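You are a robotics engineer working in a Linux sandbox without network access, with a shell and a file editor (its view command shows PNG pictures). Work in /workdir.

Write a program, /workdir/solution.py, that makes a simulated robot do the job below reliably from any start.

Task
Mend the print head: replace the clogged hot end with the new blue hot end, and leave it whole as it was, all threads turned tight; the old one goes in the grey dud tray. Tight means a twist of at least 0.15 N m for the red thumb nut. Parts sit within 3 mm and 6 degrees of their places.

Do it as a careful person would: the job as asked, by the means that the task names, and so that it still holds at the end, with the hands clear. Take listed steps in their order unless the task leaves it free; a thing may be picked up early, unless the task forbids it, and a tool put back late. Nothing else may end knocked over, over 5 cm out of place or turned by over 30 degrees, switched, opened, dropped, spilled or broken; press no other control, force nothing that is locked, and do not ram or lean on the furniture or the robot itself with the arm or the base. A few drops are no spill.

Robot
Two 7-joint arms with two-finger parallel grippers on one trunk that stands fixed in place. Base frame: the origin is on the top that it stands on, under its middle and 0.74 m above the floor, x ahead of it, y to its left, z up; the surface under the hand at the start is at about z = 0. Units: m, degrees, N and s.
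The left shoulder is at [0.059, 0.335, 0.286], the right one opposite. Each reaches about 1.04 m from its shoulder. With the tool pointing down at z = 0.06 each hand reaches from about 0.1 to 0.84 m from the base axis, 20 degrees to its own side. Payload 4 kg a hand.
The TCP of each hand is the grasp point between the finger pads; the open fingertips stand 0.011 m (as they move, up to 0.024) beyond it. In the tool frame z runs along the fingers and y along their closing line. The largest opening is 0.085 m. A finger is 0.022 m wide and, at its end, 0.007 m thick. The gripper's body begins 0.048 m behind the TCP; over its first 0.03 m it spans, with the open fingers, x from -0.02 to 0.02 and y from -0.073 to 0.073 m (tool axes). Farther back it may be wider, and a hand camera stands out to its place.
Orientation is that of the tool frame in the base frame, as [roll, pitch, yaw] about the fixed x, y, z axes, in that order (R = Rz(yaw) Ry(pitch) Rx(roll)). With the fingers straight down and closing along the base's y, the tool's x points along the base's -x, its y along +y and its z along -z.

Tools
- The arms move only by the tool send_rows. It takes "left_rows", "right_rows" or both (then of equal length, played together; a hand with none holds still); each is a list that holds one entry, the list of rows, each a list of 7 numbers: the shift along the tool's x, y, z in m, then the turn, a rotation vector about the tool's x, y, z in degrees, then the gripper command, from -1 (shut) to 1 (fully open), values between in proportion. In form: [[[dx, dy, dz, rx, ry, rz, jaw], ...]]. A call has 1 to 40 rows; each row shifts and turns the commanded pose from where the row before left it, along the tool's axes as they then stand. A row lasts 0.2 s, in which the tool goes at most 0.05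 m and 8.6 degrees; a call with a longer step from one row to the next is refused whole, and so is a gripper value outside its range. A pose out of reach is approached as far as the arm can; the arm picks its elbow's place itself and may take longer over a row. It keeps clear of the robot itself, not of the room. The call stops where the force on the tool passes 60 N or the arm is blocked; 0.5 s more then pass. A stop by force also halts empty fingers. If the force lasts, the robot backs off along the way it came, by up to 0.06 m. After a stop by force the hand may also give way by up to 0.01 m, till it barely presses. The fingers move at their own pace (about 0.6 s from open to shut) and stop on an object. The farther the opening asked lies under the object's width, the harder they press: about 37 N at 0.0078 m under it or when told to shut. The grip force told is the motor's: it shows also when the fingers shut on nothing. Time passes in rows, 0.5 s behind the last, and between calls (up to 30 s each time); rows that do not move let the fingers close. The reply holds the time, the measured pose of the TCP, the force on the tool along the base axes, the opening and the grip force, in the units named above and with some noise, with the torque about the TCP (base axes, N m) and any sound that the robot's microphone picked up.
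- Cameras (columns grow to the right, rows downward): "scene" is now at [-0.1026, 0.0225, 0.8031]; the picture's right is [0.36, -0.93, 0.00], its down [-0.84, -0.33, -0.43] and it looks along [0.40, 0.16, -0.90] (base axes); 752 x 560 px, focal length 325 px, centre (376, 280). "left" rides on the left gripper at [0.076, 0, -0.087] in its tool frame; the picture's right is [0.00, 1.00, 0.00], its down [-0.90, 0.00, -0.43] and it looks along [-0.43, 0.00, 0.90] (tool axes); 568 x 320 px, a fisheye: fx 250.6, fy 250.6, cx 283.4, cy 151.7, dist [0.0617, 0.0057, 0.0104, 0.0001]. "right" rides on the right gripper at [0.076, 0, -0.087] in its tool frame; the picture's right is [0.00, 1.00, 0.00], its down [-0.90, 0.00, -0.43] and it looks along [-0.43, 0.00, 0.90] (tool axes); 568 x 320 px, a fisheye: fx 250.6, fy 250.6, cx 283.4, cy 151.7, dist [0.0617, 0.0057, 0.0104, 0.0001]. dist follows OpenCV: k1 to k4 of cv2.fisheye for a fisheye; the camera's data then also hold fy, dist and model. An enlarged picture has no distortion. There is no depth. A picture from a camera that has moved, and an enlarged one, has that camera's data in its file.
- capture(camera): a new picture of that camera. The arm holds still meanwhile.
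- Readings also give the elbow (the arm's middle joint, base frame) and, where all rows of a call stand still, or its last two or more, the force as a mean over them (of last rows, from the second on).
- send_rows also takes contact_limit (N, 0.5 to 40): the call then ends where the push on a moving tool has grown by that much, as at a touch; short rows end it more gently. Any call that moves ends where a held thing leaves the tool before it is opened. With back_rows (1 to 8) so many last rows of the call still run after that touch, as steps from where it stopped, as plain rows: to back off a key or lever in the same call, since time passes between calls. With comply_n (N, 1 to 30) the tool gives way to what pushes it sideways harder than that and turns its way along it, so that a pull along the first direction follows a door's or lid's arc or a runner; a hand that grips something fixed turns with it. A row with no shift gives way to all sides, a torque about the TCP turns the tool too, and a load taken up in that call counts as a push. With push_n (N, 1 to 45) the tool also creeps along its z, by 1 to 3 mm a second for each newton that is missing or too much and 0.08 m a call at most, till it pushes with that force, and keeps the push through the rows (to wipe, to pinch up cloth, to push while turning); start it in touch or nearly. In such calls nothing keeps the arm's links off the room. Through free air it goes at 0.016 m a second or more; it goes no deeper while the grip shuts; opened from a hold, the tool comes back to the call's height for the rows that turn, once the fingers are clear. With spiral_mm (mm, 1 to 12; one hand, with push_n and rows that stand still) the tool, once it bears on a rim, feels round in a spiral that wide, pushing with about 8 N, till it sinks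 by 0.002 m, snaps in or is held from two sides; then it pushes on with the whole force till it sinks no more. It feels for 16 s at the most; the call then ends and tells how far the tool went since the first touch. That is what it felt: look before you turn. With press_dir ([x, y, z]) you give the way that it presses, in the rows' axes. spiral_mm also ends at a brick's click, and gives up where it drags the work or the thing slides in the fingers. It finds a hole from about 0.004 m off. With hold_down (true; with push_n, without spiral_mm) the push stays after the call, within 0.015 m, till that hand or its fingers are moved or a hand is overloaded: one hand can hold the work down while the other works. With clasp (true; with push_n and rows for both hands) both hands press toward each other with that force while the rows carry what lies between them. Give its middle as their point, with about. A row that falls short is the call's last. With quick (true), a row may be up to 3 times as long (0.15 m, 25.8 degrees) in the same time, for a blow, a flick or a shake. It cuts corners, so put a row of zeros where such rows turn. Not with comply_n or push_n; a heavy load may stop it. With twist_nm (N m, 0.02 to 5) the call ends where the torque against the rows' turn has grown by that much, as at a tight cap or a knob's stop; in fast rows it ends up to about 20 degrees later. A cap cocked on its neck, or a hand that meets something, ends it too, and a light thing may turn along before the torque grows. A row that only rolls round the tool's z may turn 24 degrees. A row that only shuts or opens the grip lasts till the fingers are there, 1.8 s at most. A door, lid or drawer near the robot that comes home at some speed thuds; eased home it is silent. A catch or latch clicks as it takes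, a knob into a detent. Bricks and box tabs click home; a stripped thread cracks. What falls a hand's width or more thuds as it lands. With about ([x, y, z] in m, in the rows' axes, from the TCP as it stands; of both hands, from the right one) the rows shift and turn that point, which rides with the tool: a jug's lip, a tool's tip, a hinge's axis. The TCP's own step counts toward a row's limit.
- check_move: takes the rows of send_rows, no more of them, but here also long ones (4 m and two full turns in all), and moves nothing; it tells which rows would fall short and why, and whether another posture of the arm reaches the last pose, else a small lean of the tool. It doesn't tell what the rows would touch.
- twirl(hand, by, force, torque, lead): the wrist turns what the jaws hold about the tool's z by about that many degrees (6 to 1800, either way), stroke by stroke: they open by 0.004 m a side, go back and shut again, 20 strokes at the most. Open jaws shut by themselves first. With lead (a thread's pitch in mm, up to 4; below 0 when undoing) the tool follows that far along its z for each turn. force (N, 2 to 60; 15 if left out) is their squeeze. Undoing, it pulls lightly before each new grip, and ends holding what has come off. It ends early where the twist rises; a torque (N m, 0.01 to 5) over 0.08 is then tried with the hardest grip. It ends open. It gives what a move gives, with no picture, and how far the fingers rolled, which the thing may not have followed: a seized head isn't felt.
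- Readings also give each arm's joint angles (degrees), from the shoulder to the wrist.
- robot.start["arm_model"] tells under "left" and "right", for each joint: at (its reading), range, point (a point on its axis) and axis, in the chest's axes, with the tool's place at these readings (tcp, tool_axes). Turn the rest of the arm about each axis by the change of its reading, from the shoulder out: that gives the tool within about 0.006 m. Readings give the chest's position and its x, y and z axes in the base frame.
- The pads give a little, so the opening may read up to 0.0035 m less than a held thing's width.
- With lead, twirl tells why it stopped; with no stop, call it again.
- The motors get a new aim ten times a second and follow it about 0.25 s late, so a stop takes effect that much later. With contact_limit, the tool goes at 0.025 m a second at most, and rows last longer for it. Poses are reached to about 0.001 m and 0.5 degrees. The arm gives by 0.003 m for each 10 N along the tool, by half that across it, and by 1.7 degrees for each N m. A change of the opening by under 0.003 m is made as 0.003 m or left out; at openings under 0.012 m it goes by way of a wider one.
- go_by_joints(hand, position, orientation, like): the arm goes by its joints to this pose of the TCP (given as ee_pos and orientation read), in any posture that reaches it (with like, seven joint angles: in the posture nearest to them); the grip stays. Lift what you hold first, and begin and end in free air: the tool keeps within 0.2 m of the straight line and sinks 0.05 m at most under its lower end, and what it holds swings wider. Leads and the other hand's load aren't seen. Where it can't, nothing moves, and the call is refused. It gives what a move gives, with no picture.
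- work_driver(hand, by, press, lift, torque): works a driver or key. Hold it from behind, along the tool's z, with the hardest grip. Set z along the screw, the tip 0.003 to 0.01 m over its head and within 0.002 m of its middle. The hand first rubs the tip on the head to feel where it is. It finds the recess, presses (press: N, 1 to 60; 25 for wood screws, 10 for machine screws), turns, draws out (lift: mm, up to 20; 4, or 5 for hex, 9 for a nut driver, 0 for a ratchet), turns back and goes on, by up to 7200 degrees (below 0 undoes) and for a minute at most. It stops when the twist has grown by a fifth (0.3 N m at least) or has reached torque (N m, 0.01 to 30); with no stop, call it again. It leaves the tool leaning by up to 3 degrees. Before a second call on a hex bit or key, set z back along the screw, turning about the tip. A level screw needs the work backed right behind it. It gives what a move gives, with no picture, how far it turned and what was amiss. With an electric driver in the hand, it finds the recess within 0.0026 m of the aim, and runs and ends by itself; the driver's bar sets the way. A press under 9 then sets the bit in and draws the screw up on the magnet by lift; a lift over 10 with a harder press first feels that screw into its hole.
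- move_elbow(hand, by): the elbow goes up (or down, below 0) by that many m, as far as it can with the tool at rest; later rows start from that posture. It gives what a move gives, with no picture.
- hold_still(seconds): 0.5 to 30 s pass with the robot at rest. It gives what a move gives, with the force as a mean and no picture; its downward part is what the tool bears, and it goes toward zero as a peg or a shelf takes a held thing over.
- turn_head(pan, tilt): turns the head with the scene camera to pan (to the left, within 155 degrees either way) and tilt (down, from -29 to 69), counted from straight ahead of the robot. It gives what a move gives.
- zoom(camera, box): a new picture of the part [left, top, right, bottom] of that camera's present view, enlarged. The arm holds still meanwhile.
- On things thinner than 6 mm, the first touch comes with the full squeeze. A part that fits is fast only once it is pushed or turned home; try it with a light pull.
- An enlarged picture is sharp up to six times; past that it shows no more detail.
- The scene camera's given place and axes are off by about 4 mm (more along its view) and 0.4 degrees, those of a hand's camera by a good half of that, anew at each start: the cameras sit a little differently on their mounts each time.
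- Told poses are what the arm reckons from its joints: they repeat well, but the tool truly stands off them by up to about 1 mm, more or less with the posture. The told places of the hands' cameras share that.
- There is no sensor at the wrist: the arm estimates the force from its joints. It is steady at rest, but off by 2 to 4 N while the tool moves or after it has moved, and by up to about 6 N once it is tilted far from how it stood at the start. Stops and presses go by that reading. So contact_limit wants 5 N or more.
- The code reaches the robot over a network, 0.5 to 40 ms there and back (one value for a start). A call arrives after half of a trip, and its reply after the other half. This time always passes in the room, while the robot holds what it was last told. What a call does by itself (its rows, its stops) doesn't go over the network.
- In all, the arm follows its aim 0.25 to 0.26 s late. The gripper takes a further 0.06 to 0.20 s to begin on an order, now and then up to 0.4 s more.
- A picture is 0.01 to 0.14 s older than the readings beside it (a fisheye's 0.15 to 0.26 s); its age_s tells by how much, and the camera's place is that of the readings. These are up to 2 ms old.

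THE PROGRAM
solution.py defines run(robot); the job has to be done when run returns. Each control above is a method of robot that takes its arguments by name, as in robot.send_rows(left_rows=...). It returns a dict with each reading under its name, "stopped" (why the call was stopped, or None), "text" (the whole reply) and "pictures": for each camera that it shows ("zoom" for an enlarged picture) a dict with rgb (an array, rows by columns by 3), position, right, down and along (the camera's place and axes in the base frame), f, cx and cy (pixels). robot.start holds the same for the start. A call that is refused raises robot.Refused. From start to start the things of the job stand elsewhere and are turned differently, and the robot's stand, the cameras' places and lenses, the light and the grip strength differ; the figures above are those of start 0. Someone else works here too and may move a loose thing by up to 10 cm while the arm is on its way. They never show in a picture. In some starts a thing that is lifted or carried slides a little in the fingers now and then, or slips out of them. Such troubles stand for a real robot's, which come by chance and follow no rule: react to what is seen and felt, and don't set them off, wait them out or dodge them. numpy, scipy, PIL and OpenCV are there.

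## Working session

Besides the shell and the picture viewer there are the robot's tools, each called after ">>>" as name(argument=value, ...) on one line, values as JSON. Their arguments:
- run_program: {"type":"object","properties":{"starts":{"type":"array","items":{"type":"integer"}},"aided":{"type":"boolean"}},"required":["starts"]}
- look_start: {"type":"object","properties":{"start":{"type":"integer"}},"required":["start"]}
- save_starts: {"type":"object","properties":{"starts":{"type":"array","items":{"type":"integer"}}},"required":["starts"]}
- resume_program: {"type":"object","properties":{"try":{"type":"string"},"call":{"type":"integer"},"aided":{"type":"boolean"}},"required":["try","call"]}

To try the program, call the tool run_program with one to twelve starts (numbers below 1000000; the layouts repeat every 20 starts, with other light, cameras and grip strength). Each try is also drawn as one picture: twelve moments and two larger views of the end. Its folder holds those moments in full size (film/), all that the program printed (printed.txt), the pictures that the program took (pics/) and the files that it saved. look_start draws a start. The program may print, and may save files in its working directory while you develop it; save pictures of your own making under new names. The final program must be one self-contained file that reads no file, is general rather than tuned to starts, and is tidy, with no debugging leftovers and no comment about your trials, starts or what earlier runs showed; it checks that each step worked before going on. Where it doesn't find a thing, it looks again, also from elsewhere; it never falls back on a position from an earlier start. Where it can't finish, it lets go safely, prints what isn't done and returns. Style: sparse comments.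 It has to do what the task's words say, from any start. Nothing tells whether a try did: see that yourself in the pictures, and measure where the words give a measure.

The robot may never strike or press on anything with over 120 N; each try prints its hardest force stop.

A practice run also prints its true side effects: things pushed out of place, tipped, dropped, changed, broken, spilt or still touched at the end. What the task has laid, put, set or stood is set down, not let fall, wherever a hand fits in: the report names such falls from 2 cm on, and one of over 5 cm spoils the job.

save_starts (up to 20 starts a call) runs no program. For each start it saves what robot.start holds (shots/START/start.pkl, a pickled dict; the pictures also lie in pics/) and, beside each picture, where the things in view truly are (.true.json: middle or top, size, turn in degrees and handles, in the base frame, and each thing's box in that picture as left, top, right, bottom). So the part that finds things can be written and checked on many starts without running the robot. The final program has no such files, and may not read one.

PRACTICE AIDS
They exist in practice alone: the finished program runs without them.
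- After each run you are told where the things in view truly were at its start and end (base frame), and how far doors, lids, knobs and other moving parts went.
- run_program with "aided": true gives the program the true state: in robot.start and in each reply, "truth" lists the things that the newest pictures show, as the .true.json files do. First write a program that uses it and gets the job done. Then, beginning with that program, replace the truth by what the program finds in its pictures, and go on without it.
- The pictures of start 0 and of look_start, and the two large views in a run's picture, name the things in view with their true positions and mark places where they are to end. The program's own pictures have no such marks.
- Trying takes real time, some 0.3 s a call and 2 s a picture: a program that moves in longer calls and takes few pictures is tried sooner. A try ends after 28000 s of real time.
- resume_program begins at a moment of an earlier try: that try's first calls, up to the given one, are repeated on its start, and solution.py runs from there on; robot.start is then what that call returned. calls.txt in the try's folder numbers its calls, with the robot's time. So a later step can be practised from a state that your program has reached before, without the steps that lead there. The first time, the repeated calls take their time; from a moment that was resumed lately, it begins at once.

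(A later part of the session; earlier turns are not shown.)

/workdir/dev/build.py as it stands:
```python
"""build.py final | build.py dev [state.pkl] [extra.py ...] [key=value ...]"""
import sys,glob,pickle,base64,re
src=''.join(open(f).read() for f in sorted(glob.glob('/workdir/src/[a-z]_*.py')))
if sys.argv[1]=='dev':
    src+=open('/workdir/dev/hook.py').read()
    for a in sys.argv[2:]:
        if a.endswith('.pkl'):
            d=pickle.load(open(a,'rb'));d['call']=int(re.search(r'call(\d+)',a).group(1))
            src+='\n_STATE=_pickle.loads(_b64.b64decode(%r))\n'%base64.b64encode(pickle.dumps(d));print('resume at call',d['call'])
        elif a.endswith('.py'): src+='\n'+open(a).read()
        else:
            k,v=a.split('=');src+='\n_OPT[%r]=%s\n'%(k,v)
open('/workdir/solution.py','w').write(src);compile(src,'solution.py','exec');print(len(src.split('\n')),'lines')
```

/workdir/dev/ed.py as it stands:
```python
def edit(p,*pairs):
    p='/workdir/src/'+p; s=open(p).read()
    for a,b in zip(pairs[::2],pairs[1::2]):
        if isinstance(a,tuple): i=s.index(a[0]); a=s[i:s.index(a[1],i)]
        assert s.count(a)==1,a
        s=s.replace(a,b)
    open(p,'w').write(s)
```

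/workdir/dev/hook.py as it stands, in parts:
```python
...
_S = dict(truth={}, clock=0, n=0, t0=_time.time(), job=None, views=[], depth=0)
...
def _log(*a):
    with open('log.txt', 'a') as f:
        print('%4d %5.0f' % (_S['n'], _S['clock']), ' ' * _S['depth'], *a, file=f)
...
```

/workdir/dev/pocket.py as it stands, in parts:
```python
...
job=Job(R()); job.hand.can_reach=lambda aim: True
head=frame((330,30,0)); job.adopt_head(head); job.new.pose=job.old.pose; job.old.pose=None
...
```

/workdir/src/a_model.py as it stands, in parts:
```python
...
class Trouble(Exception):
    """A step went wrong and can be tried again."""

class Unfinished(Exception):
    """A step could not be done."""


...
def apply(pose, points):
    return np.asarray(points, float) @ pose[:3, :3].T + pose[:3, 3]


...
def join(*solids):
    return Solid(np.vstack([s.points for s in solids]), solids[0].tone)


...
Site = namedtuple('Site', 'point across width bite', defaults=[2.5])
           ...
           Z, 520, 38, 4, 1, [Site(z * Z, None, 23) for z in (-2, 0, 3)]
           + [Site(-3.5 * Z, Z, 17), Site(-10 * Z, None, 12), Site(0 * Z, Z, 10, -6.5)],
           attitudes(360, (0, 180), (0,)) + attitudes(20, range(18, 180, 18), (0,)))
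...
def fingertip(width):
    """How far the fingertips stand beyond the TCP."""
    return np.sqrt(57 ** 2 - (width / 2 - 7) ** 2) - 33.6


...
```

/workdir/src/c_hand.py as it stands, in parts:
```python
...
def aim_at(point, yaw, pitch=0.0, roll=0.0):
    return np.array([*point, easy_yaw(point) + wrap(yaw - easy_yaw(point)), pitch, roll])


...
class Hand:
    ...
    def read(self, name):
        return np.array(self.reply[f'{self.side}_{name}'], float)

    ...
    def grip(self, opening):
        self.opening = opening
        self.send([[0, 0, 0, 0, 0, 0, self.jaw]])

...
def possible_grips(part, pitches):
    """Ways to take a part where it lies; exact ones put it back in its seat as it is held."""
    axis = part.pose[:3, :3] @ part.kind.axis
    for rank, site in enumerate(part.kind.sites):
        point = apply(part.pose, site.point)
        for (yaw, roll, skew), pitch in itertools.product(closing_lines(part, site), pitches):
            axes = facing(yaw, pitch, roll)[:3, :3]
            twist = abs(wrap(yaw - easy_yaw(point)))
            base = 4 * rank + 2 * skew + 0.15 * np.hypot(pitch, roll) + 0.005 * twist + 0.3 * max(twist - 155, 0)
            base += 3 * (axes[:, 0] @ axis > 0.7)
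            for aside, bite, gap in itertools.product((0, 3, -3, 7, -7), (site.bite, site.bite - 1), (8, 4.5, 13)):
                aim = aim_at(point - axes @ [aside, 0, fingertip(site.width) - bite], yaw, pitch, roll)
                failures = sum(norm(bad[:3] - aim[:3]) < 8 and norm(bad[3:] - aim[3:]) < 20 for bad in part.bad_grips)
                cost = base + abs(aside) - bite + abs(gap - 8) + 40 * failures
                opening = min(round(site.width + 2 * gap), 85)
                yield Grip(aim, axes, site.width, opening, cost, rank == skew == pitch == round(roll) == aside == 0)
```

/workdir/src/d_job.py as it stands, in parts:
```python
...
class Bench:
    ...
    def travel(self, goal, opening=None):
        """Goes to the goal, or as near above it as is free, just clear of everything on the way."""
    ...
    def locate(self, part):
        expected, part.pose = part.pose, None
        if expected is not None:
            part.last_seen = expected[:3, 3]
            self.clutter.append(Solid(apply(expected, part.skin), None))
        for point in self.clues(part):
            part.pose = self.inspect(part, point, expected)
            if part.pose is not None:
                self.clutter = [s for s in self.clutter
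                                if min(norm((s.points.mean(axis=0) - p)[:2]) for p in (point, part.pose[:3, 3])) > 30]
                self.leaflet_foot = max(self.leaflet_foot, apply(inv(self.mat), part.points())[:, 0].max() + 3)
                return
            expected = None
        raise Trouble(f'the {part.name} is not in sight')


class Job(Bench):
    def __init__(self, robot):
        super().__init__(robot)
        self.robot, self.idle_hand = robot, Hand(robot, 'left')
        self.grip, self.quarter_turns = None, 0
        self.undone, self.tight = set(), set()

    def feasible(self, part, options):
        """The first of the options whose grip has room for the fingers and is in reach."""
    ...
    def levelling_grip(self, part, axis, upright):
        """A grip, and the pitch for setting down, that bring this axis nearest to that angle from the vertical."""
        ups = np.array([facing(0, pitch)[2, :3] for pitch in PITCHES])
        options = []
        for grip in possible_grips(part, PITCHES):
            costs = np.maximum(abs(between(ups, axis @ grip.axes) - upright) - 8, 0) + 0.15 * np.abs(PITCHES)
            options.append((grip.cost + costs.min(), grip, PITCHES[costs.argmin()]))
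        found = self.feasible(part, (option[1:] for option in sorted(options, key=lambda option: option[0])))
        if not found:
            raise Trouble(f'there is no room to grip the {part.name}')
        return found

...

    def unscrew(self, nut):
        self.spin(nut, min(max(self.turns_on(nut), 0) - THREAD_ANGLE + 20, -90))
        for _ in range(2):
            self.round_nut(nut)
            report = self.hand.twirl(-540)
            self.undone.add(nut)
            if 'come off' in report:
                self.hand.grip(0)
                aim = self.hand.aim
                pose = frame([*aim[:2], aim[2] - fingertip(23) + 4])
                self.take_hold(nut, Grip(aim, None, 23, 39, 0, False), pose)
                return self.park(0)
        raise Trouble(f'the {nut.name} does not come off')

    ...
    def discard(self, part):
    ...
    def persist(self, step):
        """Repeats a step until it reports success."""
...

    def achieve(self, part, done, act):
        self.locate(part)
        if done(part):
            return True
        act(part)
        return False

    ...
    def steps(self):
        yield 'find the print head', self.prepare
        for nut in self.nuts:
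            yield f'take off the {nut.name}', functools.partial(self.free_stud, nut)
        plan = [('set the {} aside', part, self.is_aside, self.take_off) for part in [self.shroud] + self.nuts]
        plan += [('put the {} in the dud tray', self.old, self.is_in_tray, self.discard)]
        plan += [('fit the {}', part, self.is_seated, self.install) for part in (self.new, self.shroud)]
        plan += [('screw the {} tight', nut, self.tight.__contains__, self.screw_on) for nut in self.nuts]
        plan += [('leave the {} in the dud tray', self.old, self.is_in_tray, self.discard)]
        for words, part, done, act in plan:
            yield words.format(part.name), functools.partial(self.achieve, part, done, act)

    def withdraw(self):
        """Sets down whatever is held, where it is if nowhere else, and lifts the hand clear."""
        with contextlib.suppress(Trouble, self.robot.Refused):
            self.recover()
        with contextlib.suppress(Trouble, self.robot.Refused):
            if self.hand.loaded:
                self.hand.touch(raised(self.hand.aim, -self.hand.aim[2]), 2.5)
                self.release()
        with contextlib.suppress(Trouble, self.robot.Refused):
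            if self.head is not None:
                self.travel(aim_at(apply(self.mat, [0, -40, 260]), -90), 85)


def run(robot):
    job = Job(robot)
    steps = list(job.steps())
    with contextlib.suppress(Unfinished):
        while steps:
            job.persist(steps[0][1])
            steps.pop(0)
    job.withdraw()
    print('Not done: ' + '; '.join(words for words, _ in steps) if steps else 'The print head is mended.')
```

```bash
cd /workdir; python - <<'E'
exec(open('dev/ed.py').read())
edit('a_model.py',
"+ [Site(-3.5 * Z, Z, 17), Site(-10 * Z, None, 12), Site(0 * Z, Z, 10, -6.5)],",
"+ [Site(-3.5 * Z, Z, 17), Site(0 * Z, Z, 10, -6.5), Site(-10 * Z, None, 12)],",
'''class Unfinished(Exception):''',
'''class Barred(Trouble):
    """A part cannot be seen or gripped where it lies."""


class Unfinished(Exception):''')
edit('c_hand.py',
"for aside, bite, gap in itertools.product((0, 3, -3, 7, -7), (site.bite, site.bite - 1), (8, 4.5, 13)):",
"for aside, short, gap in itertools.product((0, 3, -3, 7, -7), (0, 1), (8, 4.5, 13)):",
"fingertip(site.width) - bite], yaw, pitch, roll)", "fingertip(site.width) - site.bite + short], yaw, pitch, roll)",
"cost = base + abs(aside) - bite + abs(gap - 8)", "cost = base + abs(aside) + short + abs(gap - 8)")
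edit('d_job.py',
"raise Trouble(f'the {part.name} is not in sight')", "raise Barred(f'the {part.name} is not in sight')",
"raise Trouble(f'there is no room to grip the {part.name}')", "raise Barred(f'there is no room to grip the {part.name}')",
'''        self.undone, self.tight = set(), set()
''','''        self.undone, self.tight = set(), set()
        self.todo, self.reopened = list(self.steps()), False
''',
'''    def unscrew(self, nut):
''','''    def unscrew(self, nut):
        self.tight.discard(nut)
''',
'''    def achieve(self, part, done, act):''',
'''    def fasten(self, nut):
        """A nut that has fallen where the shroud bars the way needs the head opened once more."""
        try:
            return self.achieve(nut, self.tight.__contains__, self.screw_on)
        except Barred:
            if self.setbacks < 3 or self.reopened or nut in self.tight:
                raise
        print(f'Opening the head again to get at the {nut.name}.')
        self.undone.add(nut)
        self.todo[1:], self.reopened = list(self.steps())[1:], True
        return True

    def achieve(self, part, done, act):''',
('''        plan += [('screw the {} tight',''','''    def withdraw(self):'''),
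'''        for words, part, done, act in plan:
            yield words.format(part.name), functools.partial(self.achieve, part, done, act)
        for nut in self.nuts:
            yield f'screw the {nut.name} tight', functools.partial(self.fasten, nut)
        yield 'check the dud tray', functools.partial(self.achieve, self.old, self.is_in_tray, self.discard)

''',
'''    steps = list(job.steps())
    with contextlib.suppress(Unfinished):
        while steps:
            job.persist(steps[0][1])
            steps.pop(0)
    job.withdraw()
    print('Not done: ' + '; '.join(words for words, _ in steps) if steps else 'The print head is mended.')''',
'''    with contextlib.suppress(Unfinished):
        while job.todo:
            job.persist(job.todo[0][1])
            job.todo.pop(0)
    job.withdraw()
    print('Not done: ' + '; '.join(words for words, _ in job.todo) if job.todo else 'The print head is mended.')''')
E
cat > dev/pocketdrop.py <<'E'

_insert = Job.insert
def _insertf(s, part, seat, yaw):
    k = int(round(s.head[1, 3] / 50)) % 4
    which, x, y = [(1, 33, -40), (0, 30, 42), (0, -26, 40), (1, -25, -42)][k]
    if part is s.nuts[which] and not _S.get('dropped'):
        _S['dropped'] = True
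        aim = aim_at(apply(s.head, [x, y, 70 + 24]), -90 if x > 0 else -90)
        s.travel(aim)
        s.hand.loaded = False; s.hand.grip(32); s.hand.loaded = True
        _log('DROP', part.name, x, y)
        s.hand.grip(0)
    return _insert(s, part, seat, yaw)
Job.insert = _insertf
TRIES = 12
E
python dev/build.py dev dev/pocketdrop.py; awk 'length>120' src/*.py
```

```text
1523 lines
```

>>> run_program(starts=[53,41,45,48], aided=true)

```text
start 53: the program ran to its end; ended at 1257 s after 690 calls; force stops 0; side effects: none; picture: runs/042_start53/film.png
truly, at the start (base frame, m): new blue hot end middle [0.458, -0.158, 0.021], turned -97.0 degrees; orange fan shroud middle [0.319, 0.03, 0.054], turned -90.0 degrees; red thumb nut middle [0.33, 0.07, 0.065], turned -90.0 degrees; red thumb nut middle [0.33, -0.01, 0.065], turned -90.0 degrees; clogged hot end middle [0.326, 0.03, 0.041], turned -90.0 degrees; dud tray top [0.385, 0.205, 0.014], turned -90.0 degrees; print head leaflet middle [0.609, -0.051, 0.133], turned -90.0 degrees; print head carriage middle [0.346, 0.03, 0.044], turned -90.0 degrees; grey dud tray middle [0.385, 0.205, 0.023], turned -90.0 degrees; print head board middle [0.35, 0.03, 0.015], turned -90.0 degrees
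truly, at the end (base frame, m): new blue hot end middle [0.327, 0.03, 0.041], turned -90.0 degrees; orange fan shroud middle [0.319, 0.031, 0.054], turned -90.0 degrees; red thumb nut middle [0.33, 0.07, 0.065], turned 138.0 degrees; red thumb nut middle [0.33, -0.01, 0.065], turned 126.0 degrees; clogged hot end middle [0.386, 0.204, 0.025], turned -180.0 degrees; dud tray top [0.385, 0.205, 0.014], turned -90.0 degrees; print head carriage middle [0.346, 0.03, 0.044], turned -90.0 degrees; print head board middle [0.35, 0.03, 0.015], turned -90.0 degrees; print head leaflet middle [0.609, -0.051, 0.133], turned -90.0 degrees; grey dud tray middle [0.385, 0.205, 0.023], turned -90.0 degrees
Trying again: it slipped out of the fingers
Trying again: there is no room to grip the left nut
Trying again: there is no room to grip the left nut
Opening the head again to get at the left nut.
Trying again: there is no room to grip the left nut
Trying again: there is no room to grip the left nut
Trying again: there is no room to grip the left nut
The left nut took 0.28 N m, with its top at 74.1 mm.
The right nut took 0.28 N m, with its top at 74.0 mm.
The print head is mended.

start 41: the program ran to its end; ended at 1656 s after 881 calls; force stops 0; side effects: none; picture: runs/042_start41/film.png
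truly, at the start (base frame, m): new blue hot end middle [0.423, -0.137, 0.021], turned -21.0 degrees; orange fan shroud middle [0.319, -0.02, 0.054], turned -90.0 degrees; red thumb nut middle [0.33, 0.02, 0.065], turned -90.0 degrees; red thumb nut middle [0.33, -0.06, 0.065], turned -90.0 degrees; clogged hot end middle [0.326, -0.02, 0.041], turned -90.0 degrees; dud tray top [0.385, 0.155, 0.014], turned -90.0 degrees; grey dud tray middle [0.385, 0.155, 0.023], turned -90.0 degrees; print head carriage middle [0.346, -0.02, 0.044], turned -90.0 degrees; print head leaflet middle [0.614, -0.023, 0.133], turned -93.0 degrees; print head board middle [0.35, -0.02, 0.015], turned -90.0 degrees
truly, at the end (base frame, m): new blue hot end middle [0.327, -0.02, 0.041], turned -90.0 degrees; orange fan shroud middle [0.319, -0.019, 0.054], turned -90.0 degrees; red thumb nut middle [0.33, 0.02, 0.065], turned 107.0 degrees; red thumb nut middle [0.33, -0.06, 0.065], turned 165.0 degrees; clogged hot end middle [0.387, 0.154, 0.025], turned -179.0 degrees; dud tray top [0.385, 0.155, 0.014], turned -90.0 degrees; print head carriage middle [0.346, -0.02, 0.044], turned -90.0 degrees; print head board middle [0.35, -0.02, 0.015], turned -90.0 degrees; grey dud tray middle [0.385, 0.155, 0.023], turned -90.0 degrees; print head leaflet middle [0.614, -0.023, 0.133], turned -93.0 degrees
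The left nut took 0.28 N m, with its top at 74.1 mm.
Trying again: it slipped out of the fingers
Trying again: there is no room to grip the right nut
Trying again: there is no room to grip the right nut
Opening the head again to get at the right nut.
Trying again: there is no room to grip the right nut
Trying again: there is no room to grip the right nut
Trying again: there is no room to grip the right nut
The left nut took 0.28 N m, with its top at 74.0 mm.
The right nut took 0.28 N m, with its top at 74.1 mm.
The print head is mended.

start 45: the program ran to its end; ended at 1079 s after 581 calls; force stops 0; side effects: none; picture: runs/042_start45/film.png
truly, at the start (base frame, m): new blue hot end middle [0.295, -0.218, 0.021], turned -179.0 degrees; orange fan shroud middle [0.269, -0.07, 0.054], turned -90.0 degrees; red thumb nut middle [0.28, -0.03, 0.065], turned -90.0 degrees; red thumb nut middle [0.28, -0.11, 0.065], turned -90.0 degrees; clogged hot end middle [0.276, -0.07, 0.041], turned -90.0 degrees; dud tray top [0.335, 0.105, 0.014], turned -90.0 degrees; print head leaflet middle [0.568, -0.051, 0.133], turned -92.0 degrees; grey dud tray middle [0.335, 0.105, 0.023], turned -90.0 degrees; print head carriage middle [0.296, -0.07, 0.044], turned -90.0 degrees; print head board middle [0.3, -0.07, 0.015], turned -90.0 degrees; folded cleaning cloth middle [0.89, 0.26, 0.13], turned 180.0 degrees
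truly, at the end (base frame, m): new blue hot end middle [0.277, -0.07, 0.041], turned -90.0 degrees; orange fan shroud middle [0.269, -0.07, 0.054], turned -90.0 degrees; red thumb nut middle [0.28, -0.03, 0.065], turned 71.0 degrees; red thumb nut middle [0.28, -0.11, 0.065], turned 91.0 degrees; clogged hot end middle [0.336, 0.104, 0.025], turned 180.0 degrees; dud tray top [0.335, 0.105, 0.014], turned -90.0 degrees; print head carriage middle [0.296, -0.07, 0.044], turned -90.0 degrees; print head board middle [0.3, -0.07, 0.015], turned -90.0 degrees; grey dud tray middle [0.335, 0.105, 0.023], turned -90.0 degrees; print head leaflet middle [0.568, -0.051, 0.133], turned -92.0 degrees
The left nut took 0.28 N m, with its top at 74.1 mm.
Trying again: it slipped out of the fingers
The right nut took 0.28 N m, with its top at 73.9 mm.
The print head is mended.

start 48: the program ran to its end; ended at 1132 s after 595 calls; force stops 0; side effects: none; picture: runs/042_start48/film.png
truly, at the start (base frame, m): new blue hot end middle [0.46, -0.194, 0.021], turned -22.0 degrees; orange fan shroud middle [0.319, -0.12, 0.054], turned -90.0 degrees; red thumb nut middle [0.33, -0.08, 0.065], turned -90.0 degrees; red thumb nut middle [0.33, -0.16, 0.065], turned -90.0 degrees; clogged hot end middle [0.326, -0.12, 0.041], turned -90.0 degrees; dud tray top [0.385, 0.055, 0.014], turned -90.0 degrees; grey dud tray middle [0.385, 0.055, 0.023], turned -90.0 degrees; print head leaflet middle [0.618, -0.137, 0.133], turned -92.0 degrees; print head carriage middle [0.346, -0.12, 0.044], turned -90.0 degrees; print head board middle [0.35, -0.12, 0.015], turned -90.0 degrees
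truly, at the end (base frame, m): new blue hot end middle [0.327, -0.12, 0.041], turned -90.0 degrees; orange fan shroud middle [0.32, -0.12, 0.054], turned -90.0 degrees; red thumb nut middle [0.33, -0.08, 0.065], turned -134.0 degrees; red thumb nut middle [0.33, -0.16, 0.065], turned 140.0 degrees; clogged hot end middle [0.387, 0.054, 0.025], turned -180.0 degrees; dud tray top [0.385, 0.055, 0.014], turned -90.0 degrees; print head carriage middle [0.346, -0.12, 0.044], turned -90.0 degrees; print head board middle [0.35, -0.12, 0.015], turned -90.0 degrees; grey dud tray middle [0.385, 0.055, 0.023], turned -90.0 degrees; print head leaflet middle [0.618, -0.137, 0.133], turned -92.0 degrees
Trying again: it slipped out of the fingers
The left nut took 0.28 N m, with its top at 74.0 mm.
The right nut took 0.28 N m, with its top at 74.2 mm.
The print head is mended.
```

```bash
cd /workdir && python dev/build.py final && cp solution.py final_v4.py && wc -l solution.py && python -m py_compile solution.py && python -m pyflakes solution.py 2>/dev/null; diff final_v3.py final_v4.py
```

```text
1375 lines
1374 solution.py
21a22,25
> class Barred(Trouble):
>     """A part cannot be seen or gripped where it lies."""
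> 
> 
126,127c130,132
< # A grip site: where the pads meet the part, their closing line (None: any across its axis) and its width there.
< Site = namedtuple('Site', 'point across width')
---
> # A grip site: where the pads meet the part, their closing line (None: any across its axis), its width there,
> # and how far the fingertips go beyond that point.
> Site = namedtuple('Site', 'point across width bite', defaults=[2.5])
129,130c134,136
< # entry: how far above its seat the part first meets its guides; attitudes: guesses at how it may lie.
< Kind = namedtuple('Kind', 'shape axis area room entry sites attitudes')
---
> # entry: how far above its seat the part first meets its guides; slack: from where on it counts as in;
> # attitudes: guesses at how it may lie.
> Kind = namedtuple('Kind', 'shape axis area room entry slack sites attitudes')
141c147
<     return Kind(shape, X, 400, 52, 8, sites, attitudes(15, range(-80, 81, 20), (0, 45)))
---
>     return Kind(shape, X, 400, 52, 8, 3.6, sites, attitudes(15, range(-80, 81, 20), (0, 45)))
145c151,152
<            Z, 520, 38, 4, [Site(z * Z, None, 23) for z in (-2, 0, 3)] + [Site(-3.5 * Z, Z, 17)],
---
>            Z, 520, 38, 4, 1, [Site(z * Z, None, 23) for z in (-2, 0, 3)]
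>            + [Site(-3.5 * Z, Z, 17), Site(0 * Z, Z, 10, -6.5), Site(-10 * Z, None, 12)],
150c157
<               Z, 2700, 68, 12,
---
>               Z, 2700, 68, 12, 5.4,
594,596c601,605
<     def settle(self, aim, within=0.4):
<         for _ in range(3):
<             if self.miss(aim) > 8:
---
>     def settle(self, aim, within=0.45):
>         """Closes in on the aim; a small error is taken in parts, since the joints stick and then jump."""
>         for _ in range(4):
>             miss = self.miss(aim)
>             if miss > 8:
599c608
<             if self.miss(aim) <= within:
---
>             if miss <= within:
601c610
<             self.send(self.rows([aim], 10))
---
>             self.send(self.rows([self.aim + (aim - self.aim) * (1 if miss > 1.6 else 0.4)], 10))
737,738c746,747
<             for aside, bite, gap in itertools.product((0, 3, -3, 7, -7), (2.5, 1.5), (8, 4.5, 13)):
<                 aim = aim_at(point - axes @ [aside, 0, fingertip(site.width) - bite], yaw, pitch, roll)
---
>             for aside, short, gap in itertools.product((0, 3, -3, 7, -7), (0, 1), (8, 4.5, 13)):
>                 aim = aim_at(point - axes @ [aside, 0, fingertip(site.width) - site.bite + short], yaw, pitch, roll)
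740c749
<                 cost = base + abs(aside) - bite + abs(gap - 8) + 40 * failures
---
>                 cost = base + abs(aside) + short + abs(gap - 8) + 40 * failures
987c996
<         raise Trouble(f'the {part.name} is not in sight')
---
>         raise Barred(f'the {part.name} is not in sight')
995a1005
>         self.todo, self.reopened = list(self.steps()), False
1026c1036
<             raise Trouble(f'there is no room to grip the {part.name}')
---
>             raise Barred(f'there is no room to grip the {part.name}')
1149c1159
<             if hand.touch(raised(aim, -4), 1.5) and hand.aim[2] < aim[2] + 0.45 * entry:
---
>             if hand.touch(raised(aim, -4), 1.5) and hand.aim[2] < aim[2] + part.kind.slack:
1199a1210
>         self.tight.discard(nut)
1279d1289
<             self.hand.roll(150, THREAD_PITCH)
1282c1292
<             nut.pose = frame(-150 / 360 * THREAD_PITCH * Z) @ seat
---
>             nut.pose = seat
1303a1314,1325
>     def fasten(self, nut):
>         """A nut that has fallen where the shroud bars the way needs the head opened once more."""
>         try:
>             return self.achieve(nut, self.tight.__contains__, self.screw_on)
>         except Barred:
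>             if self.setbacks < 3 or self.reopened or nut in self.tight:
>                 raise
>         print(f'Opening the head again to get at the {nut.name}.')
>         self.undone.add(nut)
>         self.todo[1:], self.reopened = list(self.steps())[1:], True
>         return True
> 
1326,1327d1347
<         plan += [('screw the {} tight', nut, self.tight.__contains__, self.screw_on) for nut in self.nuts]
<         plan += [('leave the {} in the dud tray', self.old, self.is_in_tray, self.discard)]
1329a1350,1352
>         for nut in self.nuts:
>             yield f'screw the {nut.name} tight', functools.partial(self.fasten, nut)
>         yield 'check the dud tray', functools.partial(self.achieve, self.old, self.is_in_tray, self.discard)
1346d1368
<     steps = list(job.steps())
1348,1350c1370,1372
<         while steps:
<             job.persist(steps[0][1])
<             steps.pop(0)
---
>         while job.todo:
>             job.persist(job.todo[0][1])
>             job.todo.pop(0)
1352c1374
<     print('Not done: ' + '; '.join(words for words, _ in steps) if steps else 'The print head is mended.')
---
>     print('Not done: ' + '; '.join(words for words, _ in job.todo) if job.todo else 'The print head is mended.')
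```

```bash
cd /workdir; ls runs | tail -30
```

```text
032_start1451
032_start1470
032_start1481
032_start1504
032_start1526
033_start13
033_start16
034_start1616
034_start1620
034_start1642
034_start1665
034_start1689
034_start1712
034_start1736
034_start1753
034_start1774
034_start1799
034_start1807
034_start1823
035_start1753
036_start1753
037_start1753
038_start1753
039_start1753
040_start1753
041_start1753
042_start41
042_start45
042_start48
042_start53
```

```bash
cd /workdir
cp -r src src_c8a; cmp solution.py final_v4.py && echo same
```

```text
same
```

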